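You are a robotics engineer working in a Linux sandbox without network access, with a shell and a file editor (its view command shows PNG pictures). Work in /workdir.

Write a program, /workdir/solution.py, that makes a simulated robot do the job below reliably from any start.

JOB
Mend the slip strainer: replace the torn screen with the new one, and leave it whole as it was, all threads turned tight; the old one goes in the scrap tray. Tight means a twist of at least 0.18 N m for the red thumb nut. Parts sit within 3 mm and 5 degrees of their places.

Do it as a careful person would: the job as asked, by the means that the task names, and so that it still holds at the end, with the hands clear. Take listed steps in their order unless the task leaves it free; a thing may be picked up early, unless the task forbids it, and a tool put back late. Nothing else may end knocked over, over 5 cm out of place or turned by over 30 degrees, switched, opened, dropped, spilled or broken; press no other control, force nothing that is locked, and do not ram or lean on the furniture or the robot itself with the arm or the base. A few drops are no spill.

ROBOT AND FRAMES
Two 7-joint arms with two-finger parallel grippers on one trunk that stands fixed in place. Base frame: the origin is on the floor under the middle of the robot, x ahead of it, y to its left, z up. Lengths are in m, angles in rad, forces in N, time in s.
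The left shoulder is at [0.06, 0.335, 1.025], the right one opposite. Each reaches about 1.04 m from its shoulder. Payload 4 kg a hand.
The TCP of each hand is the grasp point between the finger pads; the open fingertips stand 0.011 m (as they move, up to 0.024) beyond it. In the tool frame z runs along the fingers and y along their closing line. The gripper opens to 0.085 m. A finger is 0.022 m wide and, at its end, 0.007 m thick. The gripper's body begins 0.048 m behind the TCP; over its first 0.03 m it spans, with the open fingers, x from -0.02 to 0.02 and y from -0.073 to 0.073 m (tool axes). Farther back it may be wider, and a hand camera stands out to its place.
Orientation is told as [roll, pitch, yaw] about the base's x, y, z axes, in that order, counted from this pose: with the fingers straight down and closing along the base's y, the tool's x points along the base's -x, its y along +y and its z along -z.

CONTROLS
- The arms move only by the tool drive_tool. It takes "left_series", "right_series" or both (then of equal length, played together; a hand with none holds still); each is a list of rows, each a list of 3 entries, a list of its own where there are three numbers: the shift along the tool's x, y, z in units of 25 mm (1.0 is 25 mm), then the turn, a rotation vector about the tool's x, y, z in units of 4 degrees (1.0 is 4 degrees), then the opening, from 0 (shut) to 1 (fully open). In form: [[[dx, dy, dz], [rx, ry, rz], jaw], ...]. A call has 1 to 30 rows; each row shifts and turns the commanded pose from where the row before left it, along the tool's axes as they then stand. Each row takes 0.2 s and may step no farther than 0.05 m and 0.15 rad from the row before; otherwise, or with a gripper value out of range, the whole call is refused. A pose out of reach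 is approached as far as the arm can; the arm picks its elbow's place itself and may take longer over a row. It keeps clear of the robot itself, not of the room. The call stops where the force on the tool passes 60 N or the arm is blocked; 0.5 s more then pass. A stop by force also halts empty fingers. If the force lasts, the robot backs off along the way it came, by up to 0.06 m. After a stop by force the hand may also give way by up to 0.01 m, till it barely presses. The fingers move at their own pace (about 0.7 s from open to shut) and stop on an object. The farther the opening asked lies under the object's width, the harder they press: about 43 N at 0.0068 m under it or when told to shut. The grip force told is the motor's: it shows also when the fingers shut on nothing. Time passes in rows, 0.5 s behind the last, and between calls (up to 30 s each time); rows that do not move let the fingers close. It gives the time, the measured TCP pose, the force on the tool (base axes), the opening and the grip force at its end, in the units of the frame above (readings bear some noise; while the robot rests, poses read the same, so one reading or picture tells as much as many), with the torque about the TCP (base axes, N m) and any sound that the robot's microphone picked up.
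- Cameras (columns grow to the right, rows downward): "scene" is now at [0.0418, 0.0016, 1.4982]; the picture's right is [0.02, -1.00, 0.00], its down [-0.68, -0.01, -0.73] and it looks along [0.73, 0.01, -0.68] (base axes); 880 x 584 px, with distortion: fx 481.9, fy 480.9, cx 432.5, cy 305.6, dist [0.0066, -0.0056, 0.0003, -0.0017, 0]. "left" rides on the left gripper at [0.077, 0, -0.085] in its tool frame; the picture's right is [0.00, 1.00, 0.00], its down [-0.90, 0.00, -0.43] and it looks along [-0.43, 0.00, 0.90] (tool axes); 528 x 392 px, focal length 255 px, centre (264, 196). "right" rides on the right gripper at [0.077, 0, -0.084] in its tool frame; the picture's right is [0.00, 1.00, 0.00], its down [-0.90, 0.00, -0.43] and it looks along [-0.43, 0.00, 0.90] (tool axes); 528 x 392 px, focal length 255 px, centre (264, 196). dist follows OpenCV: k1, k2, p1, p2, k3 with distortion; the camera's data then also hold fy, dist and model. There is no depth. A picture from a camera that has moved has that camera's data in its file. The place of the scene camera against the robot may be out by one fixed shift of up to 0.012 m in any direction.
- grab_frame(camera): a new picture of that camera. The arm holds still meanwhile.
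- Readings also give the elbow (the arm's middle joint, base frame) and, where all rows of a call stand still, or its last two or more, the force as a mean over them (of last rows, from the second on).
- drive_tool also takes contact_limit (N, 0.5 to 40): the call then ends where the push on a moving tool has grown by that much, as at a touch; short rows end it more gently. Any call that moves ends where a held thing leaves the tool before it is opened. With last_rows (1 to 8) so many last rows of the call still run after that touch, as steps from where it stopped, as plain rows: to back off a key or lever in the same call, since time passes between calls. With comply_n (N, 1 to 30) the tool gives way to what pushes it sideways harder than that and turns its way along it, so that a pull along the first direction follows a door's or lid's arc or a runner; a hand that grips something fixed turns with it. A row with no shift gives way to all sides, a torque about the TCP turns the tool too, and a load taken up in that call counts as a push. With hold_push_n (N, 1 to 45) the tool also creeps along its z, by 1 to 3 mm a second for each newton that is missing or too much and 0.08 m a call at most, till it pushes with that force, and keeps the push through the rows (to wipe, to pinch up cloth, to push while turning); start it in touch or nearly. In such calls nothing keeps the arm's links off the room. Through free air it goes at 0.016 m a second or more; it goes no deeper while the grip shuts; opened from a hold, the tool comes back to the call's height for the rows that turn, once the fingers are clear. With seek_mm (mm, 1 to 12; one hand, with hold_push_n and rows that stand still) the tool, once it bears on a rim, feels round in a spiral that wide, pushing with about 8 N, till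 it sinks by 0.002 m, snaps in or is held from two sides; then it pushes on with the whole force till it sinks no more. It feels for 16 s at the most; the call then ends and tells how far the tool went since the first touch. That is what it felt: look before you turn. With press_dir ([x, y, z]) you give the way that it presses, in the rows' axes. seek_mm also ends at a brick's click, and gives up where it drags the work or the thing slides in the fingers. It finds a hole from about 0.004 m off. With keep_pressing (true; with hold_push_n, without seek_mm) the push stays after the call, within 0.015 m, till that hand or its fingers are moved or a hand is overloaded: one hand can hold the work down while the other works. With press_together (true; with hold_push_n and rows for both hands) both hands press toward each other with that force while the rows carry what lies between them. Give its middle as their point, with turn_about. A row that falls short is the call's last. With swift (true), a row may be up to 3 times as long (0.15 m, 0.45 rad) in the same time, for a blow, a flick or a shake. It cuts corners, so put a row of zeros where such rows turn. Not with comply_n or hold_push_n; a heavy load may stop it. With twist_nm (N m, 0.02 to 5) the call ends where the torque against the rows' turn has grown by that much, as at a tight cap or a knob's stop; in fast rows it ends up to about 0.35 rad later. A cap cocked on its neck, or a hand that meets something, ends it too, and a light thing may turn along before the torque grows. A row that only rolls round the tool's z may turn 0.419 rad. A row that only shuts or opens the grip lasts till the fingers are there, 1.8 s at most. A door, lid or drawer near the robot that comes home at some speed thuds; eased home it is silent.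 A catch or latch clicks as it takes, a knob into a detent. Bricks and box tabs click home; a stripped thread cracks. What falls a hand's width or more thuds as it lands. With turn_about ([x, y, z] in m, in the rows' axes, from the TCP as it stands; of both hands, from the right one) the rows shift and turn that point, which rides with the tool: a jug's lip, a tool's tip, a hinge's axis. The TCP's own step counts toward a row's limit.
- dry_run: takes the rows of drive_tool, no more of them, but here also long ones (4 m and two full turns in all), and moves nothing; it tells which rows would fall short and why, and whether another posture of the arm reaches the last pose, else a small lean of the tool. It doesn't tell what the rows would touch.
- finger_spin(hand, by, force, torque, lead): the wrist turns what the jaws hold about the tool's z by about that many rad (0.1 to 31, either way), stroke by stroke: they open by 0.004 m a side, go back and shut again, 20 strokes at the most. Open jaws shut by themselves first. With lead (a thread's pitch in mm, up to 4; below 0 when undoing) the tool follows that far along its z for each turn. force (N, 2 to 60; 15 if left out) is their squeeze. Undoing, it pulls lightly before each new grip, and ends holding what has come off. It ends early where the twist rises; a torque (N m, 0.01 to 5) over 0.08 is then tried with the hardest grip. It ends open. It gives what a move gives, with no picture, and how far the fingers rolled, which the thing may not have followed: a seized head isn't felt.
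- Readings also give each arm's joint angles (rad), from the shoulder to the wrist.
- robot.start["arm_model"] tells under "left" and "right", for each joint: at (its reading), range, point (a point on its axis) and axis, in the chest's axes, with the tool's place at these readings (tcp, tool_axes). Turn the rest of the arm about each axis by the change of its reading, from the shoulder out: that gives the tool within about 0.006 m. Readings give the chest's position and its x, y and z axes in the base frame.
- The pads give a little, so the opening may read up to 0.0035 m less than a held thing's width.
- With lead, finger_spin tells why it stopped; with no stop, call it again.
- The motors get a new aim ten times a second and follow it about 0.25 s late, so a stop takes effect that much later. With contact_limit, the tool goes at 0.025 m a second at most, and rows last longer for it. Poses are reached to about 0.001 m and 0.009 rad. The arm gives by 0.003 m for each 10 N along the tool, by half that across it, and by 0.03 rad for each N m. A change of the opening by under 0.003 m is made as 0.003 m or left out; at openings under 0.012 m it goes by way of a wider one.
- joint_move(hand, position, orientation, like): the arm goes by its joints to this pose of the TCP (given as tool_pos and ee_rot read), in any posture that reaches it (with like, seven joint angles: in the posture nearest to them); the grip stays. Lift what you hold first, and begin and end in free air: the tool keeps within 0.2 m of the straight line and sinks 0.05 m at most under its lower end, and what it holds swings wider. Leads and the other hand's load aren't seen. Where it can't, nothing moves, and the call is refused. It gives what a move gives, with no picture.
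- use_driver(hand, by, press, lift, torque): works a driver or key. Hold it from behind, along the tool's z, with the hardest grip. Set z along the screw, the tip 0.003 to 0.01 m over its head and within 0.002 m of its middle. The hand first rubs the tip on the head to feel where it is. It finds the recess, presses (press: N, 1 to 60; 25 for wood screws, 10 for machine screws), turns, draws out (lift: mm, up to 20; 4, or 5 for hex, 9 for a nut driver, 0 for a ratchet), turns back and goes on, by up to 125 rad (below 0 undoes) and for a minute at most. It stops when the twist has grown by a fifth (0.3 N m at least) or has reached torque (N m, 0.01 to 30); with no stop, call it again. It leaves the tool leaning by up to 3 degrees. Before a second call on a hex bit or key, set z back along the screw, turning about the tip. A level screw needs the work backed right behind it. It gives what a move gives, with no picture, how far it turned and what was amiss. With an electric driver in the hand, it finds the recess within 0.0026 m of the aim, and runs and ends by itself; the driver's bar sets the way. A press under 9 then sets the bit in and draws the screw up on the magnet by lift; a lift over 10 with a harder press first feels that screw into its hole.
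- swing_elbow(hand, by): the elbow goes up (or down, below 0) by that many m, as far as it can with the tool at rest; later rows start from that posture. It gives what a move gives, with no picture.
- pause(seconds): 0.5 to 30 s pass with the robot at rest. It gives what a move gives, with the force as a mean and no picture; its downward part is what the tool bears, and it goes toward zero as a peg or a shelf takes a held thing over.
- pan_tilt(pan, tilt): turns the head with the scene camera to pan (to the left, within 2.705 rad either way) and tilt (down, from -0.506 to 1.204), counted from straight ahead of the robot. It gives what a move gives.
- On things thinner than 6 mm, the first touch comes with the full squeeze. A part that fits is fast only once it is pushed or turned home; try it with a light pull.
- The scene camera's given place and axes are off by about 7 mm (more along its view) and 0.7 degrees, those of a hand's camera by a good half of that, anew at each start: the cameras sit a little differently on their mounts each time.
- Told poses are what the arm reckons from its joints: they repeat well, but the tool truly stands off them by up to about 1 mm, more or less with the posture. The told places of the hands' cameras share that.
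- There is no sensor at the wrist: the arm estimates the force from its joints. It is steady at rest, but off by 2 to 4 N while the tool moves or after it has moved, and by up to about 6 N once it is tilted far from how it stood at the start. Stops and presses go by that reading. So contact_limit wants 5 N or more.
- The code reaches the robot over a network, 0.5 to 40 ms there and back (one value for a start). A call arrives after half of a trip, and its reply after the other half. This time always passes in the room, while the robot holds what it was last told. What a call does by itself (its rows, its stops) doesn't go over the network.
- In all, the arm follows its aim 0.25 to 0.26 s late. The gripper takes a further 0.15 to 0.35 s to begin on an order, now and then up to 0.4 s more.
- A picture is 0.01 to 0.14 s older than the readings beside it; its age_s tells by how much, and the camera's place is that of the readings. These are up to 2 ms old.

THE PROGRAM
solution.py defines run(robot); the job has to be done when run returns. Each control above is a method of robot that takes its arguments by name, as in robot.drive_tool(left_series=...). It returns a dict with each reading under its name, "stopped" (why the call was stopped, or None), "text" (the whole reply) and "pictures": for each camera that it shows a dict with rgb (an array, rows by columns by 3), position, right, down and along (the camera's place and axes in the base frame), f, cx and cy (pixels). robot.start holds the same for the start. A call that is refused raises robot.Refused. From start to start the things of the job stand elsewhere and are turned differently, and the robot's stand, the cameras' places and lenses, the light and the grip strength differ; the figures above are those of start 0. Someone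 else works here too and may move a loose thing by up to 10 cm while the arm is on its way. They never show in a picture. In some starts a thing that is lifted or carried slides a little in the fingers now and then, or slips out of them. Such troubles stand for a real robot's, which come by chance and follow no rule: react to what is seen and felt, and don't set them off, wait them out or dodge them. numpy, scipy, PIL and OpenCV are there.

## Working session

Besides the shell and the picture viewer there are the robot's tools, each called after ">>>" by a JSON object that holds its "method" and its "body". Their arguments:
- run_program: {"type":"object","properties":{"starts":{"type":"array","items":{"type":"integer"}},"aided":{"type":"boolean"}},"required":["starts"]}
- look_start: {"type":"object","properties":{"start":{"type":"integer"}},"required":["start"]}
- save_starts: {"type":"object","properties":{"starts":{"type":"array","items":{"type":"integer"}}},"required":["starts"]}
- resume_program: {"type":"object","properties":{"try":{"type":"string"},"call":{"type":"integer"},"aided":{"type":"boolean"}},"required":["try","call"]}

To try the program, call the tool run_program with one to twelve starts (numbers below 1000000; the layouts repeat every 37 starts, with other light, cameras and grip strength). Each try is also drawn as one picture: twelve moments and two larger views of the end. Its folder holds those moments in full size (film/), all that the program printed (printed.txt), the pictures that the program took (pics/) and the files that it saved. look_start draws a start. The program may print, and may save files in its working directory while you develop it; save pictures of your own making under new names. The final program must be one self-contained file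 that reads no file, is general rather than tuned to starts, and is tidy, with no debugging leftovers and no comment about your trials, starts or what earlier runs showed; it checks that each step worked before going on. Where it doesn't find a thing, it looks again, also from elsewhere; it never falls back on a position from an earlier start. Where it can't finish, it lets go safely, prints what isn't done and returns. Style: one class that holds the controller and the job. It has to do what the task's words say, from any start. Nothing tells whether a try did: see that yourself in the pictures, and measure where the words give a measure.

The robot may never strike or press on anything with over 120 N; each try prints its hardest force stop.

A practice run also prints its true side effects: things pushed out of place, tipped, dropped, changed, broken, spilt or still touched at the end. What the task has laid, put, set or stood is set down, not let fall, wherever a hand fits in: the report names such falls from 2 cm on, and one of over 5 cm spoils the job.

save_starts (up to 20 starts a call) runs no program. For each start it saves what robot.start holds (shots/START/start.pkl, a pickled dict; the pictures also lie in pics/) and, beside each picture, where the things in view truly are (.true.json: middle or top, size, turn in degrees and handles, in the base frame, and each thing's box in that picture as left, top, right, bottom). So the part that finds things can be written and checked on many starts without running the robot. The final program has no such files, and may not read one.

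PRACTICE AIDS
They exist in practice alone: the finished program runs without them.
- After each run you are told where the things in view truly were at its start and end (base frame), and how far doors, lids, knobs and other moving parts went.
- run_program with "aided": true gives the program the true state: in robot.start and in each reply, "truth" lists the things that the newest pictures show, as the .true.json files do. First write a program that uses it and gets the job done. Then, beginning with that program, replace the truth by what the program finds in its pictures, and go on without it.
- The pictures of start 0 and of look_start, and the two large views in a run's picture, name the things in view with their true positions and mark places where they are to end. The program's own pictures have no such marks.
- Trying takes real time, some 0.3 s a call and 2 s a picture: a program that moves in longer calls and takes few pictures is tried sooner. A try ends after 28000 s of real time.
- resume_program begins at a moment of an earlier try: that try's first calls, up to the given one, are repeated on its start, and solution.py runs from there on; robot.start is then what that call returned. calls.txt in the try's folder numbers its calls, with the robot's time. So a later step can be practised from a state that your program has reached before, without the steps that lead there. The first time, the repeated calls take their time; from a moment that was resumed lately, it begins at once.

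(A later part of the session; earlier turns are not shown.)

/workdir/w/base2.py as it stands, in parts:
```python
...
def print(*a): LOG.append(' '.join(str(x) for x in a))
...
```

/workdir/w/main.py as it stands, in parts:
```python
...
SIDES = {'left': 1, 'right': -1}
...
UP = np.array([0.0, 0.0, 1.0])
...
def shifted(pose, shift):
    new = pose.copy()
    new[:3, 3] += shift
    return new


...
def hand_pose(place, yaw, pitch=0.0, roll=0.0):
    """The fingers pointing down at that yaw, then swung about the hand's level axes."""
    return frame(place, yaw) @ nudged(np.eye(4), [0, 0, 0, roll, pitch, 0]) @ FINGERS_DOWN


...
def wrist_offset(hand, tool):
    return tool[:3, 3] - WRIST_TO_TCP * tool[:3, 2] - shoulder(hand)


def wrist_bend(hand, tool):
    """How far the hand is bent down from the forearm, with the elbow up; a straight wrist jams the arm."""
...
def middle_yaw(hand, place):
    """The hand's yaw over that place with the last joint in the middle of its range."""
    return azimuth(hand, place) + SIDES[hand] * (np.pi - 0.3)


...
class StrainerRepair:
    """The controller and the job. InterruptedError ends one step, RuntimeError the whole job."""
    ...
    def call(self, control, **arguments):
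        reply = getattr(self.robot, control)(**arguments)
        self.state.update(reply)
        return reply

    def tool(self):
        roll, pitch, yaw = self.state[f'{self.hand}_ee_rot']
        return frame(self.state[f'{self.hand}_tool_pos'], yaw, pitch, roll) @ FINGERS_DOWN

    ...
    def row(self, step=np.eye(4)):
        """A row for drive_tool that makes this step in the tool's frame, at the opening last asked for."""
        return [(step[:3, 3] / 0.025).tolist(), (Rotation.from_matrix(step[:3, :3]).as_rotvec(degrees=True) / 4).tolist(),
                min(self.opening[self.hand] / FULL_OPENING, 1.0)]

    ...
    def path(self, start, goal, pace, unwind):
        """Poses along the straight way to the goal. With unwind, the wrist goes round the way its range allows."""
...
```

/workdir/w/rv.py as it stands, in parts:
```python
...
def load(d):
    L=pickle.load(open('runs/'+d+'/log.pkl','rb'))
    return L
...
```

View /workdir/runs/016_start1019/film.png

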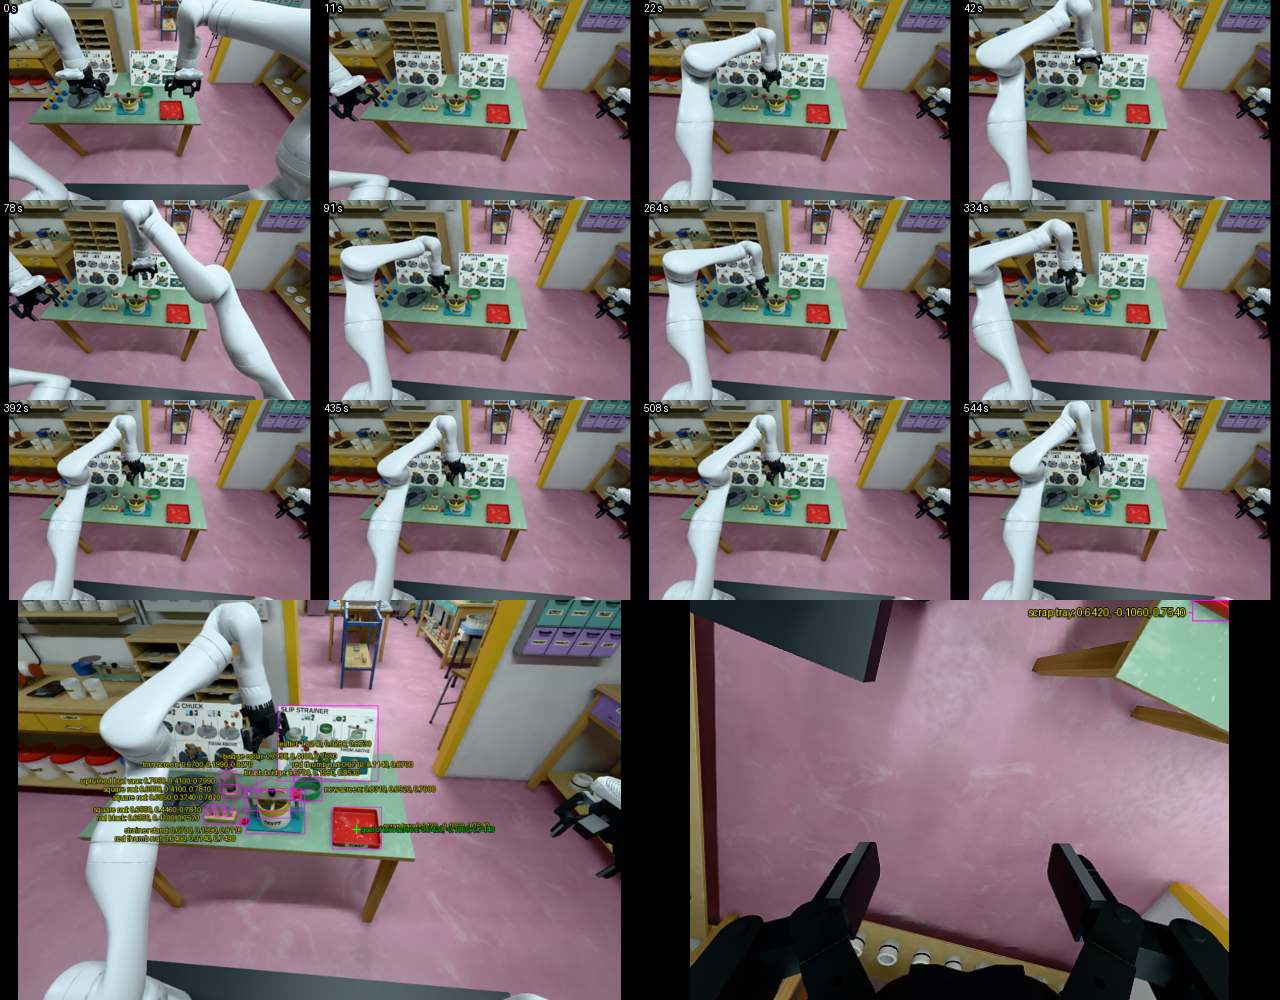

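```bash
cd /workdir; python3 - <<'E'
import pickle,numpy as np
np.set_printoptions(suppress=True,precision=2,linewidth=200)
for d,h in (('016_start1019','left'),):
    L=pickle.load(open(f'runs/{d}/log.pkl','rb'))
    for e in L[9:30]:
        s=e['state']; print(e['n'],np.array(s[h+'_joint angles']),np.array(s[h+'_elbow']),np.array(s[h+'_tool_pos']))
E
cat w/main.py > solution.py; cat >> solution.py <<'E'

def run(robot):
    j = StrainerRepair(robot); j.hand='left'; j.opening['left']=0.045
    def show(r): print(np.round(r['left_joint angles'],3), np.round(r['left_elbow'],3), np.round(r['left_tool_pos'],4)); 
    show(j.state)
    goal = hand_pose([0.671,0.114,0.924], middle_yaw('left',[0.671,0.114,0.924]))
    print(np.linalg.norm(wrist_offset('left',goal)))
    for k in range(2):
        poses=[j.tool()]+j.path(j.tool(),goal,0.025,True)
        rows=[j.row(np.linalg.inv(a)@b) for a,b in pairwise(poses)]
        print(robot.dry_run(left_series=rows)['text'])
        r=j.call('drive_tool',left_series=rows); show(r); print(r['text'])
    r=j.call('swing_elbow',hand='left',by=0.1); show(r); print(r['text'])
    for k in range(2):
        poses=[j.tool()]+j.path(j.tool(),goal,0.025,True)
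        rows=[j.row(np.linalg.inv(a)@b) for a,b in pairwise(poses)]
        r=j.call('drive_tool',left_series=rows); show(r); print(r['text'][:300])
E
```

```text
30 [ 2.82 -0.95  2.24  1.03  0.71  1.44 -0.05] [0.39 0.42 1.27] [0.67 0.29 0.92]
35 [ 2.82 -0.99  2.24  1.08  0.73  1.38 -0.08] [0.4  0.42 1.26] [0.67 0.28 0.89]
41 [ 2.73 -1.18  1.77  1.08  1.13  1.58 -0.25] [0.42 0.47 1.19] [0.67 0.28 0.9 ]
46 [ 2.73 -1.19  1.74  1.08  1.16  1.61 -0.26] [0.42 0.47 1.19] [0.67 0.28 0.9 ]
53 [ 2.8  -1.    2.12  1.02  0.81  1.48 -2.72] [0.4  0.43 1.26] [0.67 0.28 0.92]
57 [ 2.32 -0.88  1.85  1.19  0.73  1.59 -1.76] [0.29 0.55 1.3 ] [0.59 0.43 1.01]
59 [ 2.63 -0.98  1.64  1.19  1.06  1.81  0.63] [0.37 0.49 1.26] [0.59 0.31 1.01]
62 [ 2.03 -0.64  1.58  1.84  0.89  1.09 -0.76] [0.18 0.54 1.37] [0.53 0.37 1.01]
65 [ 2.66 -0.94  2.17  1.2   0.66  1.34 -1.77] [0.37 0.47 1.28] [0.64 0.31 0.91]
68 [ 2.67 -1.14  1.77  1.22  1.17  1.61  0.74] [0.4  0.49 1.21] [0.64 0.32 0.89]
71 [ 2.43 -0.93  1.99  1.9   1.37  0.84 -1.08] [0.32 0.54 1.28] [0.6  0.32 0.84]
104 [ 3.06 -1.11  1.72  0.56  1.09  1.86 -1.56] [0.44 0.35 1.22] [0.68 0.17 1.01]
112 [ 3.06 -1.11  1.72  0.57  1.08  1.86 -1.57] [0.43 0.35 1.22] [0.68 0.17 1.01]
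120 [ 3.06 -1.15  1.59  0.55  1.21  1.91 -1.59] [0.44 0.35 1.2 ] [0.68 0.17 1.01]
130 [ 3.06 -1.15  1.58  0.57  1.22  1.9  -1.6 ] [0.44 0.35 1.2 ] [0.68 0.17 1.01]
139 [ 3.06 -1.11  1.71  0.57  1.09  1.86 -1.57] [0.44 0.35 1.21] [0.68 0.17 1.01]
146 [ 3.05 -1.15  1.58  0.58  1.21  1.9  -1.6 ] [0.44 0.35 1.2 ] [0.68 0.17 1.01]
156 [ 3.05 -1.12  1.7   0.58  1.1   1.86 -1.58] [0.44 0.35 1.22] [0.68 0.17 1.01]
165 [ 3.06 -1.13  1.66  0.58  1.15  1.88 -1.59] [0.44 0.35 1.21] [0.68 0.17 1.01]
173 [ 3.06 -1.14  1.62  0.56  1.18  1.9  -1.59] [0.44 0.35 1.21] [0.68 0.17 1.01]
182 [ 3.06 -1.11  1.74  0.56  1.06  1.86 -1.56] [0.43 0.35 1.22] [0.68 0.17 1.01]
```

>>> {"method": "resume_program", "body": {"try": "016_start1019", "call": 72, "aided": true}}

```text
start 1019: the program ran to its end; ended at 369 s after 7 calls; force stops 0; side effects: none; picture: runs/017_start1019/film.png
truly, at the start (base frame, m): strainer stand middle [0.67, 0.199, 0.811], turned -90.0 degrees; new screen middle [0.831, 0.092, 0.76], turned -92.0 degrees; brush bridge middle [0.67, 0.199, 0.853], turned -90.0 degrees; red thumb nut middle [0.67, 0.284, 0.876], turned -90.0 degrees; red thumb nut middle [0.671, 0.114, 0.876], turned -90.0 degrees; torn screen middle [0.67, 0.199, 0.827], turned -90.0 degrees; mend scrap top [0.642, -0.106, 0.744], turned -89.0 degrees; square rod middle [0.655, 0.374, 0.781], turned -90.0 degrees; square rod middle [0.655, 0.41, 0.781], turned -90.0 degrees; square rod middle [0.655, 0.446, 0.781], turned -90.0 degrees; scrap tray middle [0.642, -0.106, 0.754], turned -89.0 degrees; rod block middle [0.655, 0.41, 0.752], turned -90.0 degrees; upturned bud vase middle [0.795, 0.41, 0.799], turned -90.0 degrees
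truly, at the end (base frame, m): strainer stand middle [0.67, 0.199, 0.811], turned -90.0 degrees; new screen middle [0.831, 0.092, 0.76], turned -92.0 degrees; brush bridge middle [0.67, 0.199, 0.853], turned -90.0 degrees; red thumb nut middle [0.64, 0.314, 0.749], turned -32.0 degrees; red thumb nut middle [0.671, 0.114, 0.876], turned -90.0 degrees; torn screen middle [0.67, 0.199, 0.827], turned -90.0 degrees; mend scrap top [0.642, -0.106, 0.744], turned -89.0 degrees; square rod middle [0.655, 0.374, 0.781], turned -90.0 degrees; scrap tray middle [0.642, -0.106, 0.754], turned -89.0 degrees; square rod middle [0.655, 0.41, 0.781], turned -90.0 degrees; upturned bud vase middle [0.795, 0.41, 0.799], turned -90.0 degrees; rod block middle [0.655, 0.41, 0.752], turned -90.0 degrees; square rod middle [0.655, 0.446, 0.781], turned -90.0 degrees; bisque collar middle [0.795, 0.41, 0.755], turned -90.0 degrees; leaflet middle [1.024, 0.028, 0.873], turned -91.0 degrees
eft_gripper_force: 0.1
left_joint angles: [3.058, -1.204, 1.688, 0.883, 1.222, 1.7, -0.183]
left_elbow: [0.4501, 0.3501, 1.1811]
left hand out of reach, approached as far as the arm can: row 1 (row 1: joint 1 at its end (1 is at the shoulder); short by 0.009 m and 0.035 rad)
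right_tool_pos: [0.3314, -0.4701, 1.0989]
right_ee_rot: [0.003, -0.003, -1.201]
right_ft_force: [1.0, 0.1, 0.3]
right_wrist_torque: [-0.23, -0.09, 0.02]
right_grip_width: 0.0851
right_gripper_force: 0.1
right_joint angles: [-0.302, -0.026, 0.175, 1.714, 0.003, 1.447, 2.417]
right_elbow: [0.0491, -0.3319, 1.4453]
left joints allow a turn about the tool's z of: [3.142, -2.793]
chest position: [0.0001, 0.0001, 1.0247]
chest axes: [[1.0, 0.0, 0.0], [0.0, 1.0, 0.0], [0.0, 0.0, 1.0]]
head pan, tilt: [0.079, 0.82]
[ 3.058 -1.204  1.688  0.883  1.222  1.7   -0.183] [0.45  0.35  1.181] [0.6683 0.1229 0.9233]
time_s: 367.3
left_tool_pos: [0.6683, 0.1229, 0.9233]
left_ee_rot: [-0.005, 0.016, 2.52]
left_ft_force: [-2.4, -0.3, 0.0]
left_wrist_torque: [-0.07, -0.22, 0.05]
left_grip_width: 0.0453
left_gripper_force: 0.1
left_joint angles: [3.058, -1.204, 1.688, 0.883, 1.222, 1.7, -0.183]
left_elbow: [0.4501, 0.3501, 1.1811]
left hand out of reach, approached as far as the arm can: row 1
right_tool_pos: [0.3314, -0.47, 1.0989]
right_ee_rot: [0.003, -0.003, -1.201]
right_ft_force: [0.8, 0.1, 0.5]
right_wrist_torque: [-0.23, -0.14, 0.02]
right_grip_width: 0.0851
right_gripper_force: 0.1
right_joint angles: [-0.302, -0.026, 0.175, 1.714, 0.003, 1.447, 2.417]
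right_elbow: [0.0491, -0.3319, 1.4453]
chest position: [0.0001, 0.0001, 1.0247]
chest axes: [[1.0, 0.0, 0.0], [0.0, 1.0, 0.0], [0.0, 0.0, 1.0]]
head pan, tilt: [0.079, 0.82]
[ 3.058 -1.204  1.688  0.883  1.222  1.7   -0.183] [0.45  0.35  1.181] [0.6683 0.1229 0.9232]
time_s: 368.0
left_tool_pos: [0.6683, 0.1229, 0.9232]
left_ee_rot: [-0.005, 0.016, 2.52]
left_ft_force: [-2.3, -0.3, 0.1]
left_wrist_torque: [-0.06, -0.22, 0.05]
left_grip_width: 0.0453
left_gripper_force: 0.0
left_joint angles: [3.058, -1.204, 1.688, 0.883, 1.222, 1.7, -0.183]
left_elbow: [0.4501, 
[ 3.058 -1.204  1.688  0.883  1.222  1.7   -0.183] [0.45  0.35  1.181] [0.6683 0.1229 0.9232]
time_s: 368.7
left_tool_pos: [0.6683, 0.1229, 0.9232]
left_ee_rot: [-0.005, 0.016, 2.52]
left_ft_force: [-2.4, -0.4, 0.1]
left_wrist_torque: [-0.04, -0.23, 0.05]
left_grip_width: 0.0453
left_gripper_force: 0.0
left_joint angles: [3.058, -1.204, 1.688, 0.883, 1.222, 1.7, -0.183]
left_elbow: [0.4501,
```

```bash
cd /workdir; python3 - <<'E'
import pickle,numpy as np,glob
np.set_printoptions(suppress=True,precision=2,linewidth=220)
for d in sorted(glob.glob('runs/016_*')+glob.glob('runs/015_*')+glob.glob('runs/014_*')):
    L=pickle.load(open(f'{d}/log.pkl','rb'))
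    out=d[5:]
    for h in ('left','right'):
        Q=np.array([e['state'][h+'_joint angles'] for e in L if e['hand']==h and e['cam']==h])
        print(out,h,'min',Q.min(0),'max',Q.max(0),'flipped share %.2f'%(np.abs(Q[:,0])>1.6).mean())
L=pickle.load(open('runs/016_start1019/log.pkl','rb'))
for e in L[:10]:
    print(e['n'],[ (np.array(e['state'][h+'_joint angles']),np.array(e['state'][h+'_tool_pos'])) for h in ('left','right')])
E
```

```text
014_start1004 left min [-0.58  0.43 -1.39  0.27 -1.21  0.61 -2.76] max [0.62 1.23 0.59 1.62 0.63 2.02 2.33] flipped share 0.00
014_start1004 right min [-1.    0.28 -1.78  0.24 -0.24  0.25 -1.54] max [0.53 1.52 0.07 2.02 0.91 2.06 2.33] flipped share 0.00
014_start1007 left min [-0.65  0.24 -1.35  0.23 -0.77  0.13 -2.04] max [0.53 1.38 0.22 2.24 0.7  2.04 2.35] flipped share 0.00
014_start1007 right min [ 0.19  0.87 -0.77  0.25 -0.1   0.94 -1.24] max [ 0.49  1.14 -0.09  1.32  0.79  1.69  2.86] flipped share 0.00
014_start1009 left min [-0.07  0.62 -0.94  1.03 -0.5   0.76 -2.97] max [0.74 0.86 0.77 1.57 0.83 1.42 2.12] flipped share 0.00
014_start1009 right min [ 0.3   0.78 -0.69  0.48  0.05  1.1  -1.21] max [ 0.64  1.05 -0.07  1.04  0.7   1.65  2.32] flipped share 0.00
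015_start1004 left min [-0.52  0.41 -0.8   0.19 -1.3   0.66 -2.75] max [0.98 1.31 1.23 1.61 0.64 2.05 2.33] flipped share 0.00
015_start1004 right min [ 0.2   0.73 -0.73  0.48 -0.45  0.89 -1.91] max [0.61 1.07 0.52 1.42 0.73 1.66 2.83] flipped share 0.00
015_start1007 left min [-0.76  0.14 -1.11  0.19 -1.06  0.49 -2.85] max [0.55 1.27 0.48 2.05 0.7  2.06 2.36] flipped share 0.00
015_start1007 right min [ 0.21  0.67 -0.76  0.33  0.07  1.04 -1.25] max [ 0.81  1.27 -0.09  1.11  0.79  1.86  2.86] flipped share 0.00
015_start1009 left min [-0.07  0.62 -0.94  0.8  -0.5   0.76 -2.98] max [0.74 1.11 0.77 1.57 0.84 1.46 2.12] flipped share 0.00
015_start1009 right min [-0.14  0.34 -1.11  0.25 -0.1   0.69 -1.4 ] max [ 0.64  1.21 -0.04  1.77  0.72  2.05  2.3 ] flipped share 0.00
015_start1010 left min [-0.38  0.41 -0.69  0.37 -0.65  0.72 -2.9 ] max [0.55 1.08 0.74 1.66 0.63 1.95 2.33] flipped share 0.00
015_start1010 right min [ 0.2   0.75 -0.69  0.49  0.08  0.89 -1.23] max [ 0.59  1.07 -0.09  1.39  0.72  1.66  2.74] flipped share 0.00
016_start1014 left min [-0.33  0.33 -0.9   0.61 -0.49  0.73 -2.85] max [0.7  1.18 0.7  1.63 0.81 1.49 2.14] flipped share 0.00
016_start1014 right min [-0.04  0.63 -0.63  0.49  0.07  0.59 -1.21] max [ 0.64  1.06 -0.09  1.56  0.67  1.64  2.42] flipped share 0.00
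016_start1015 left min [-0.53  0.21 -1.28  0.65 -0.55  0.67 -2.93] max [0.66 1.15 0.83 1.81 1.07 1.44 1.92] flipped share 0.00
016_start1015 right min [ 0.68  1.   -0.19  0.49 -0.21  1.38 -1.13] max [0.85 1.02 0.25 0.52 0.29 1.63 2.61] flipped share 0.00
016_start1016 left min [-0.07  0.44 -0.75  0.66 -0.45  0.41 -2.77] max [0.62 1.21 0.57 1.56 0.73 1.57 2.27] flipped share 0.00
016_start1016 right min [ 0.12  0.56 -0.57  0.44 -0.05  0.55 -1.21] max [0.55 1.1  0.04 1.64 0.62 1.64 2.83] flipped share 0.00
016_start1017 left min [-0.06 -1.1  -0.37  0.59 -0.51  0.57 -2.87] max [3.06 1.18 2.28 1.62 1.29 1.67 1.97] flipped share 0.04
016_start1017 right min [ 0.43  0.64 -0.24  0.48 -0.25  0.62 -1.15] max [0.73 1.04 0.23 1.52 0.34 1.64 2.59] flipped share 0.00
016_start1018 left min [-0.27  0.41 -0.78  0.47 -0.46  0.77 -2.75] max [0.51 1.16 0.6  1.52 0.76 1.55 2.41] flipped share 0.00
016_start1018 right min [ 0.    0.65 -0.72  0.49 -0.04  0.55 -1.26] max [0.63 1.23 0.04 1.49 0.76 1.66 2.8 ] flipped share 0.00
016_start1019 left min [ 2.03 -1.19  1.58  0.55  0.56  0.84 -2.72] max [ 3.06 -0.64  2.41  1.9   1.37  1.91  2.01] flipped share 1.00
016_start1019 right min [ 0.56  1.   -0.34  0.47 -0.05  1.37 -1.18] max [0.72 1.05 0.06 0.53 0.43 1.64 2.57] flipped share 0.00
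016_start1020 left min [ 0.22  0.72 -0.37  0.36 -0.29  0.43 -2.77] max [0.59 1.13 0.32 1.55 0.45 1.67 2.54] flipped share 0.00
016_start1020 right min [-0.04  0.5  -0.6   0.41 -0.02  0.48 -1.2 ] max [0.77 1.2  0.13 1.78 0.64 1.66 2.76] flipped share 0.00
016_start1021 left min [-0.27  0.22 -1.13  0.83 -0.51  0.48 -2.95] max [0.72 1.1  0.79 1.77 0.97 1.45 2.13] flipped share 0.00
016_start1021 right min [ 0.16  0.61 -0.71  0.49  0.12  0.58 -1.23] max [ 0.68  1.07 -0.14  1.59  0.74  1.66  2.37] flipped share 0.00
016_start1022 left min [ 0.13  0.68 -0.75  0.26 -0.43  0.67 -2.75] max [0.73 1.15 0.57 1.39 0.74 1.68 2.29] flipped share 0.00
016_start1022 right min [-0.02  0.35 -0.98  0.27 -0.04  0.47 -1.27] max [0.49 1.25 0.02 1.8  0.9  1.7  2.89] flipped share 0.00
016_start1023 left min [ 0.03  0.36 -0.76  0.43 -0.48  0.61 -2.88] max [0.64 1.22 0.67 1.57 0.75 1.63 2.34] flipped share 0.00
016_start1023 right min [ 0.21  0.52 -0.54  0.48 -0.05  0.58 -1.18] max [0.62 1.06 0.04 1.56 0.59 1.65 2.42] flipped share 0.00
016_start1024 left min [ 0.07  0.45 -0.68  0.42 -0.5   0.46 -2.79] max [0.6  1.18 0.57 1.58 0.68 1.67 2.31] flipped share 0.00
016_start1024 right min [ 0.09  0.65 -0.55  0.49 -0.01  0.62 -1.21] max [ 0.57  1.08 -0.07  1.49  0.61  1.64  2.8 ] flipped share 0.00
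016_start1025 left min [-0.09  0.35 -0.79  0.62 -0.5   0.28 -2.86] max [0.61 1.21 0.7  1.91 0.7  1.56 2.46] flipped share 0.00
016_start1025 right min [ 0.29  0.56 -0.51  0.48  0.05  0.53 -1.21] max [ 0.64  1.05 -0.05  1.69  0.59  1.65  2.51] flipped share 0.00
6 [(array([ 1.31, -0.48,  1.22,  1.73,  0.45,  1.59,  1.82]), array([0.33, 0.47, 1.1 ])), (array([-0.36, -0.02,  0.12,  1.71,  0.  ,  1.46,  2.42]), array([ 0.33, -0.47,  1.1 ]))]
9 [(array([ 3.05, -0.92,  2.41,  0.87,  0.56,  1.51, -1.43]), array([0.67, 0.21, 0.96])), (array([-0.36, -0.02,  0.12,  1.71,  0.  ,  1.46,  2.43]), array([ 0.33, -0.47,  1.1 ]))]
11 [(array([ 2.63, -0.9 ,  1.87,  1.28,  0.79,  1.18,  0.17]), array([0.67, 0.21, 0.99])), (array([-0.36, -0.02,  0.12,  1.71,  0.  ,  1.46,  2.43]), array([ 0.33, -0.47,  1.1 ]))]
13 [(array([ 2.93, -1.08,  1.89,  0.89,  1.  ,  1.66,  1.08]), array([0.67, 0.21, 0.95])), (array([-0.36, -0.02,  0.12,  1.71,  0.  ,  1.46,  2.43]), array([ 0.33, -0.47,  1.1 ]))]
15 [(array([ 2.81, -1.03,  1.74,  1.26,  1.23,  1.48,  2.01]), array([0.67, 0.21, 0.96])), (array([-0.36, -0.02,  0.12,  1.71,  0.  ,  1.46,  2.43]), array([ 0.33, -0.47,  1.1 ]))]
19 [(array([ 1.49, -0.69,  1.1 ,  1.72,  0.61,  1.74,  1.56]), array([0.33, 0.47, 1.1 ])), (array([ 0.72,  1.01,  0.06,  0.5 , -0.05,  1.64, -1.18]), array([0.57, 0.11, 0.96]))]
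21 [(array([ 1.49, -0.69,  1.1 ,  1.72,  0.61,  1.74,  1.56]), array([0.33, 0.47, 1.1 ])), (array([ 0.56,  1.  , -0.3 ,  0.5 ,  0.06,  1.37,  0.62]), array([0.62, 0.16, 0.99]))]
23 [(array([ 1.49, -0.69,  1.1 ,  1.72,  0.61,  1.74,  1.56]), array([0.33, 0.47, 1.1 ])), (array([ 0.64,  1.02, -0.29,  0.53,  0.25,  1.6 ,  1.43]), array([0.57, 0.11, 0.95]))]
25 [(array([ 1.49, -0.69,  1.1 ,  1.72,  0.61,  1.74,  1.56]), array([0.33, 0.47, 1.1 ])), (array([ 0.68,  1.05, -0.34,  0.47,  0.43,  1.44,  2.57]), array([0.62, 0.15, 0.96]))]
30 [(array([ 2.82, -0.95,  2.24,  1.03,  0.71,  1.44, -0.05]), array([0.67, 0.29, 0.92])), (array([-0.3 , -0.03,  0.17,  1.71,  0.  ,  1.45,  2.42]), array([ 0.33, -0.47,  1.1 ]))]
```

```bash
cd /workdir; grep -n -B8 -m1 "does not reach" runs/015_start1010/log.txt | cut -c1-200;  grep -n -B12 -m1 "does not reach" runs/014_start1007/log.txt | cut -c1-200; python3 - <<'E'
import pickle,glob,numpy as np,sys
sys.path.insert(0,'w')
from main import *
np.set_printoptions(suppress=True,precision=2,linewidth=220)
D=[]
for f in glob.glob('shots/*/start.pkl'):
    S=pickle.load(open(f,'rb'))
    j=StrainerRepair(Record(start=S))
    for h in SIDES:
        j.hand=h; o=wrist_offset(h,j.tool()); D.append([np.linalg.norm(o-0.42*UP),*j.tool()[:3,3]*[1,SIDES[h],1],*S[h+'_joint angles']])
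D=np.array(D); print(len(D),D.min(0),D.max(0),sep='\n')
E
```

```text
501-#269 drive_ l3  t 930 [0.6381 0.2714 1.0389] [0.47 0.52 1.89] F [ 2. -0.  1.] w 0.0276 j7 1.22  
502-#270 drive_ l3  t 931 [0.6381 0.2714 1.0388] [0.47 0.52 1.89] F [ 2. -0.  1.] w 0.0276 j7 1.22  
503-> advance brush bridge table
504-  > place brush bridge table
505-    #271 drive_ l9  t 932 [0.6339 0.2697 1.0548] [0.45 0.52 1.88] F [1. 1. 0.] w 0.0276 j7 1.17  
506-    #272 drive_ l6  t 933 [0.6315 0.2701 1.0608] [0.45 0.52 1.88] F [ 2. -0.  0.] w 0.0276 j7 1.16  
507-    #273 drive_ l5  t 934 [0.6299 0.2694 1.0647] [0.46 0.53 1.89] F [ 2. -0.  1.] w 0.0276 j7 1.16  
508-    #274 drive_ l5  t 935 [0.6289 0.2696 1.0689] [0.46 0.53 1.89] F [2. 0. 1.] w 0.0276 j7 1.15  
509:    !! place InterruptedError the left hand does not reach its goal
573-      #313 drive_ r19  t 875 [ 0.3311 -0.4713  1.101 ] [ 0.   -0.    2.65] F [-0.  1.  1.] w 0.0452 j7 -0.00  
574-      #314 drive_ r20  t 880 [ 0.4404 -0.1034  1.2864] [-0.17 -0.06  2.66] F [1. 1. 1.] w 0.0452 j7 -1.20  
575-      #315 drive_ r5  t 881 [ 0.4407 -0.1036  1.286 ] [-0.18  0.02  3.08] F [1. 3. 0.] w 0.0452 j7 -0.79  
576-      #316 drive_ r15  t 885 [ 0.5769 -0.0233  1.1798] [-0.2   0.01  3.08] F [-2. -4.  4.] w 0.0452 j7 -0.69  
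577-      #317 drive_ r3  t 886 [ 0.5781 -0.0237  1.1795] [-0.19  0.02  3.07] F [-1. -4.  5.] w 0.0452 j7 -0.70  
578-      #318 drive_ r7 {'contact_limit': 8} t 888 [ 0.5852 -0.0178  1.1669] [-0.21  0.02  3.07] F [1. 0. 4.] w 0.0452 j7 -0.71 stopped in row 6 (right hand): the force on the tool changed by as much
579-      #319 drive_ r4  t 889 [ 0.5773 -0.024   1.1791] [-0.18  0.02  3.07] F [ 0. -0.  3.] w 0.0452 j7 -0.69  
580-      #320 drive_ r5  t 891 [ 0.5774 -0.0241  1.1792] [-0.18  0.02  3.07] F [ 0. -0.  3.] w 0.0452 j7 -0.69  
581-      #321 drive_ r16  t 893 [ 0.5201 -0.064   1.2514] [-0.2   0.03  3.06] F [2. 2. 2.] w 0.0452 j7 -0.68  
582-      #322 drive_ r6  t 894 [ 0.514  -0.0677  1.2563] [-0.2   0.03  3.06] F [1. 1. 2.] w 0.0452 j7 -0.65  
583-      #323 drive_ r5  t 895 [ 0.5078 -0.0715  1.2606] [-0.2   0.03  3.07] F [2. 1. 0.] w 0.0452 j7 -0.64  
584-      #324 drive_ r5  t 896 [ 0.5038 -0.0753  1.2663] [-0.2   0.04  3.07] F [ 2. -0.  1.] w 0.0452 j7 -0.66  
585:      !! hand_over InterruptedError the right hand does not reach its goal
74
[ 0.34  0.36  0.03  1.04 -1.   -0.7  -1.72  1.18 -0.39  1.35 -2.63]
[0.49 0.51 0.38 1.15 2.27 0.64 1.3  1.63 0.69 1.79 2.9 ]
```

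```bash
cd /workdir; python3 - <<'E'
import pickle,glob,numpy as np,sys
sys.path.insert(0,'w')
from main import *
np.set_printoptions(suppress=True,precision=2,linewidth=220)
for f in sorted(glob.glob('shots/*/start.pkl'),key=lambda f:int(f.split('/')[1])):
    S=pickle.load(open(f,'rb'))
    j=StrainerRepair(Record(start=S)); out=f[6:-10]
    for h in SIDES:
        j.hand=h; o=wrist_offset(h,j.tool()); out+=' | %.2f %s %s'%(np.linalg.norm(o-0.42*UP),j.tool()[:3,3],np.array(S[h+'_joint angles']))
    print(out)
E
grep -n "#26[0-9]" runs/015_start1010/log.txt | cut -c1-170
cat w/main.py > solution.py; cat >> solution.py <<'E'

def run(robot):
    j = StrainerRepair(robot); j.hand='left'; j.opening['left']=0.0
    def show(r): print(np.round(r['left_joint angles'],3), np.round(r['left_elbow'],3), np.round(r['left_tool_pos'],4)); 
    show(j.state)
    goal = shifted(j.tool(),0.04*UP)
    print(np.linalg.norm(wrist_offset('left',goal)), wrist_bend('left',j.tool()))
    poses=[j.tool()]+j.path(j.tool(),goal,0.025,False)
    rows=[j.row(np.linalg.inv(a)@b) for a,b in pairwise(poses)]
    print(robot.dry_run(left_series=rows)['text'][:400])
    r=j.call('drive_tool',left_series=rows); show(r); print([l for l in r['text'].split('\n') if 'row' in l])
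E
```

```text
0 | 0.42 [0.43 0.16 1.06] [-0.    0.29 -0.58  1.51  0.16  1.39  2.56] | 0.39 [ 0.42 -0.18  1.14] [-0.15  0.24 -0.71  1.33  0.16  1.62  2.6 ]
1 | 0.37 [0.41 0.21 1.1 ] [-0.22  0.19 -0.68  1.51  0.12  1.49  2.68] | 0.42 [ 0.44 -0.14  1.12] [ 0.06  0.3  -0.58  1.3   0.16  1.59  2.53]
2 | 0.35 [0.4  0.23 1.12] [-0.73  0.56 -1.72  1.5   0.56  1.71  2.21] | 0.45 [ 0.45 -0.12  1.08] [ 0.21  0.35 -0.44  1.37  0.14  1.46  2.5 ]
3 | 0.45 [0.45 0.1  1.1 ] [ 0.21  0.37 -0.49  1.28  0.17  1.54  2.47] | 0.37 [ 0.41 -0.21  1.08] [-0.46  0.26 -1.01  1.57  0.22  1.43  2.58]
4 | 0.39 [0.42 0.18 1.08] [-0.03  0.23 -0.52  1.51  0.11  1.43  2.64] | 0.44 [ 0.44 -0.12  1.11] [ 0.17  0.33 -0.47  1.3   0.14  1.54  2.52]
5 | 0.39 [0.42 0.19 1.12] [-0.04  0.2  -0.52  1.43  0.1   1.53  2.67] | 0.41 [ 0.43 -0.16  1.14] [ 0.11  0.26 -0.45  1.29  0.11  1.62  2.61]
6 | 0.41 [0.43 0.16 1.12] [ 0.01  0.28 -0.58  1.35  0.15  1.56  2.56] | 0.39 [ 0.42 -0.19  1.08] [-0.33  0.3  -0.94  1.53  0.25  1.44  2.51]
7 | 0.42 [0.47 0.27 1.08] [-0.31  0.3  -0.62  1.44  0.18  1.45  2.83] | 0.38 [ 0.36 -0.1   1.14] [ 0.63  0.15 -0.01  1.39  0.    1.59  2.5 ]
8 | 0.39 [0.42 0.19 1.14] [-0.23  0.25 -0.81  1.34  0.18  1.63  2.58] | 0.42 [ 0.43 -0.16  1.05] [-0.14  0.35 -0.8   1.53  0.25  1.37  2.46]
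9 | 0.42 [0.47 0.28 1.05] [-0.23  0.28 -0.45  1.54  0.12  1.35  2.9 ] | 0.45 [ 0.45 -0.11  1.1 ] [ 0.21  0.36 -0.47  1.3   0.16  1.52  2.48]
10 | 0.40 [0.45 0.3  1.06] [-0.6   0.33 -0.91  1.56  0.26  1.38  2.8 ] | 0.45 [ 0.45 -0.1   1.1 ] [ 0.22  0.36 -0.46  1.26  0.16  1.55  2.48]
11 | 0.38 [0.42 0.2  1.13] [-0.21  0.22 -0.73  1.41  0.15  1.56  2.63] | 0.39 [ 0.36 -0.1   1.14] [ 0.59  0.17 -0.07  1.38  0.01  1.6   2.48]
12 | 0.42 [0.44 0.15 1.09] [ 0.15  0.28 -0.41  1.41  0.11  1.47  2.58] | 0.44 [ 0.48 -0.25  1.07] [-0.51  0.53 -1.18  1.4   0.49  1.52  2.5 ]
13 | 0.34 [0.39 0.25 1.12] [-0.19  0.08 -0.48  1.56  0.04  1.51  2.85] | 0.43 [ 0.44 -0.13  1.08] [ 0.06  0.34 -0.61  1.38  0.19  1.48  2.48]
14 | 0.48 [0.51 0.2  1.04] [-0.21  0.51 -0.83  1.36  0.37  1.43  2.53] | 0.42 [ 0.47 -0.27  1.07] [-0.65  0.6  -1.41  1.45  0.59  1.58  2.42]
15 | 0.37 [0.41 0.22 1.11] [-0.15  0.15 -0.56  1.52  0.08  1.49  2.74] | 0.46 [ 0.45 -0.1   1.04] [ 0.14  0.41 -0.58  1.44  0.22  1.37  2.42]
16 | 0.37 [0.42 0.34 1.07] [-1.    0.64 -1.67  1.63  0.64  1.58  2.46] | 0.44 [ 0.37 -0.03  1.06] [ 0.69  0.3  -0.09  1.44  0.03  1.4   2.36]
17 | 0.38 [0.42 0.2  1.09] [-0.08  0.2  -0.54  1.53  0.1   1.44  2.68] | 0.44 [ 0.44 -0.13  1.05] [ 0.02  0.36 -0.65  1.47  0.22  1.39  2.46]
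18 | 0.44 [0.5  0.38 1.08] [ 0.59  0.44  1.12  1.41 -0.39  1.54 -2.63] | 0.45 [ 0.45 -0.11  1.06] [ 0.14  0.37 -0.56  1.4   0.2   1.42  2.45]
19 | 0.42 [0.47 0.28 1.06] [-0.53  0.39 -0.95  1.51  0.31  1.41  2.71] | 0.39 [ 0.42 -0.19  1.14] [-0.16  0.24 -0.71  1.36  0.15  1.6   2.6 ]
20 | 0.37 [0.43 0.33 1.11] [ 2.14 -0.7   1.28  1.52  0.69  1.79  2.38] | 0.46 [ 0.45 -0.1   1.06] [ 0.26  0.37 -0.41  1.39  0.15  1.41  2.48]
21 | 0.46 [0.5  0.22 1.05] [-0.17  0.42 -0.64  1.41  0.25  1.4   2.67] | 0.47 [ 0.5  -0.21  1.04] [-0.38  0.58 -1.1   1.41  0.52  1.46  2.43]
22 | 0.35 [0.39 0.24 1.14] [-0.58  0.17 -1.    1.46  0.14  1.59  2.72] | 0.41 [ 0.37 -0.07  1.14] [ 0.64  0.21 -0.07  1.32  0.02  1.61  2.44]
23 | 0.47 [0.5  0.2  1.04] [-0.1   0.45 -0.61  1.38  0.25  1.4   2.64] | 0.40 [ 0.46 -0.29  1.11] [-0.72  0.52 -1.39  1.38  0.51  1.64  2.53]
24 | 0.38 [0.42 0.19 1.11] [-0.04  0.19 -0.5   1.48  0.09  1.49  2.68] | 0.40 [ 0.42 -0.18  1.11] [-0.26  0.29 -0.89  1.42  0.23  1.53  2.52]
25 | 0.38 [0.41 0.2  1.09] [-0.09  0.2  -0.54  1.52  0.1   1.45  2.68] | 0.40 [ 0.43 -0.17  1.11] [-0.25  0.32 -0.93  1.41  0.26  1.54  2.48]
26 | 0.37 [0.43 0.33 1.08] [-0.91  0.35 -1.25  1.56  0.34  1.48  2.79] | 0.43 [ 0.44 -0.13  1.1 ] [ 0.08  0.32 -0.58  1.33  0.17  1.53  2.51]
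27 | 0.34 [0.39 0.24 1.15] [ 0.02  0.07 -0.26  1.46  0.02  1.61  2.87] | 0.47 [ 0.45 -0.09  1.09] [ 0.32  0.38 -0.36  1.27  0.13  1.51  2.48]
28 | 0.36 [0.4  0.22 1.09] [-0.27  0.16 -0.68  1.56  0.1   1.45  2.73] | 0.43 [ 0.44 -0.14  1.1 ] [ 0.01  0.33 -0.65  1.37  0.19  1.51  2.49]
29 | 0.37 [0.41 0.21 1.14] [-0.18  0.16 -0.61  1.43  0.09  1.58  2.72] | 0.41 [ 0.43 -0.16  1.13] [-0.07  0.29 -0.7   1.33  0.19  1.59  2.53]
30 | 0.39 [0.42 0.18 1.1 ] [-0.06  0.23 -0.57  1.47  0.12  1.48  2.63] | 0.43 [ 0.44 -0.14  1.08] [-0.04  0.34 -0.7   1.42  0.21  1.46  2.48]
31 | 0.44 [0.44 0.12 1.07] [ 0.06  0.37 -0.64  1.41  0.22  1.43  2.44] | 0.39 [ 0.42 -0.18  1.15] [-0.15  0.25 -0.73  1.31  0.17  1.64  2.59]
32 | 0.40 [0.43 0.17 1.12] [-0.14  0.27 -0.74  1.37  0.18  1.57  2.56] | 0.42 [ 0.47 -0.27  1.08] [-0.65  0.53 -1.3   1.45  0.51  1.54  2.51]
33 | 0.42 [0.43 0.16 1.06] [-0.17  0.34 -0.84  1.51  0.26  1.4   2.46] | 0.35 [ 0.39 -0.24  1.11] [ 2.27 -0.59  1.3   1.61  0.57  1.69  2.2 ]
34 | 0.43 [0.44 0.13 1.11] [ 0.14  0.31 -0.49  1.33  0.15  1.53  2.53] | 0.36 [ 0.4  -0.23  1.12] [-0.7   0.35 -1.39  1.5   0.34  1.58  2.47]
35 | 0.41 [0.46 0.29 1.04] [-0.73  0.57 -1.36  1.58  0.56  1.45  2.48] | 0.49 [ 0.51 -0.18  1.05] [-0.14  0.53 -0.79  1.31  0.37  1.45  2.52]
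36 | 0.38 [0.41 0.2  1.13] [-0.21  0.21 -0.72  1.4   0.14  1.59  2.65] | 0.46 [ 0.45 -0.09  1.12] [ 0.32  0.37 -0.35  1.18  0.12  1.61  2.5 ]
488:    #260 drive_ l12 {'contact_limit': 8} t 911 [0.6697 0.2432 0.7977] [-0.    0.25  2.12] F [1. 0. 4.] w 0.0473 j7 1.35  
489:    #261 drive_ l3  t 912 [0.6709 0.2424 0.7976] [-0.    0.25  2.12] F [0. 1. 3.] w 0.0473 j7 1.35  
490:    #262 drive_ l3  t 913 [0.67   0.2434 0.7974] [-0.    0.25  2.12] F [2. 0. 3.] w 0.0473 j7 1.35  
491:    #263 look left (pic 70)
496:  #264 drive_ l5  t 918 [0.6698 0.2433 0.7971] [0.   0.25 2.13] F [2. 0. 2.] w 0.0276 j7 1.35  
497:#265 drive_ l6  t 920 [0.6696 0.2433 0.8276] [0.   0.25 2.13] F [ 1.  0. -1.] w 0.0276 j7 1.32  
498:#266 drive_ l17  t 924 [0.6695 0.2448 1.0392] [0.   0.25 2.13] F [ 1.  0. -2.] w 0.0276 j7 1.12  
499:#267 drive_ l8  t 928 [0.638  0.2714 1.0387] [0.47 0.52 1.89] F [ 1. -0.  1.] w 0.0276 j7 1.22  
500:#268 drive_ l3  t 928 [0.638  0.2713 1.0389] [0.46 0.52 1.89] F [1. 0. 1.] w 0.0276 j7 1.22  
501:#269 drive_ l3  t 930 [0.6381 0.2714 1.0389] [0.47 0.52 1.89] F [ 2. -0.  1.] w 0.0276 j7 1.22  
```

>>> {"method": "resume_program", "body": {"try": "015_start1010", "call": 270, "aided": true}}

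```text
start 1010: the program ran to its end; ended at 932 s after 2 calls; force stops 0; side effects: mend bridge is still touched; picture: runs/018_start1010/film.png
truly, at the start (base frame, m): strainer stand middle [0.639, 0.092, 0.811], turned -100.0 degrees; new screen middle [0.827, 0.124, 0.76], turned 99.0 degrees; brush bridge middle [0.639, 0.092, 0.853], turned -100.0 degrees; red thumb nut middle [0.653, 0.175, 0.876], turned -100.0 degrees; red thumb nut middle [0.625, 0.008, 0.876], turned -100.0 degrees; torn screen middle [0.639, 0.092, 0.827], turned -100.0 degrees; mend scrap top [0.7, -0.178, 0.744], turned -90.0 degrees; scrap tray middle [0.7, -0.178, 0.754], turned -90.0 degrees
truly, at the end (base frame, m): strainer stand middle [0.639, 0.092, 0.811], turned -100.0 degrees; new screen middle [0.827, 0.124, 0.76], turned 99.0 degrees; brush bridge middle [0.631, 0.264, 1.034], turned -79.0 degrees; red thumb nut middle [0.581, 0.261, 0.748], turned -1.0 degrees; red thumb nut middle [0.571, -0.091, 0.748], turned -45.0 degrees; torn screen middle [0.639, 0.092, 0.827], turned -100.0 degrees; mend scrap top [0.7, -0.178, 0.744], turned -90.0 degrees; square rod middle [0.655, 0.374, 0.781], turned -90.0 degrees; square rod middle [0.655, 0.41, 0.781], turned -90.0 degrees; upturned bud vase middle [0.795, 0.41, 0.799], turned -90.0 degrees; square rod middle [0.655, 0.446, 0.781], turned -90.0 degrees; rod block middle [0.655, 0.41, 0.752], turned -90.0 degrees; bisque collar middle [0.795, 0.41, 0.755], turned -90.0 degrees
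[-0.255  1.1   -0.586  0.34  -0.127  2.051  1.223] [0.42  0.43  1.219] [0.6381 0.2713 1.039 ]
0.7379317127974401 2.177450824091414
left hand would fall short: row 1 (row 1: joint 6 at its end (1 is at the shoulder); short by 0.011 m and 0.0 rad; no clear posture reaches the last pose from here; it does with the tool turned by [0.07, -0.209, 0.122] rad about the base axes)
[-0.276  1.107 -0.798  0.337  0.047  2.051  1.176] [0.418 0.439 1.217] [0.6365 0.2706 1.0483]
['left hand out of reach, approached as far as the arm can: row 1 (row 1: joint 6 at its end (1 is at the shoulder); short by 0.011 m and 0.0 rad)']
```

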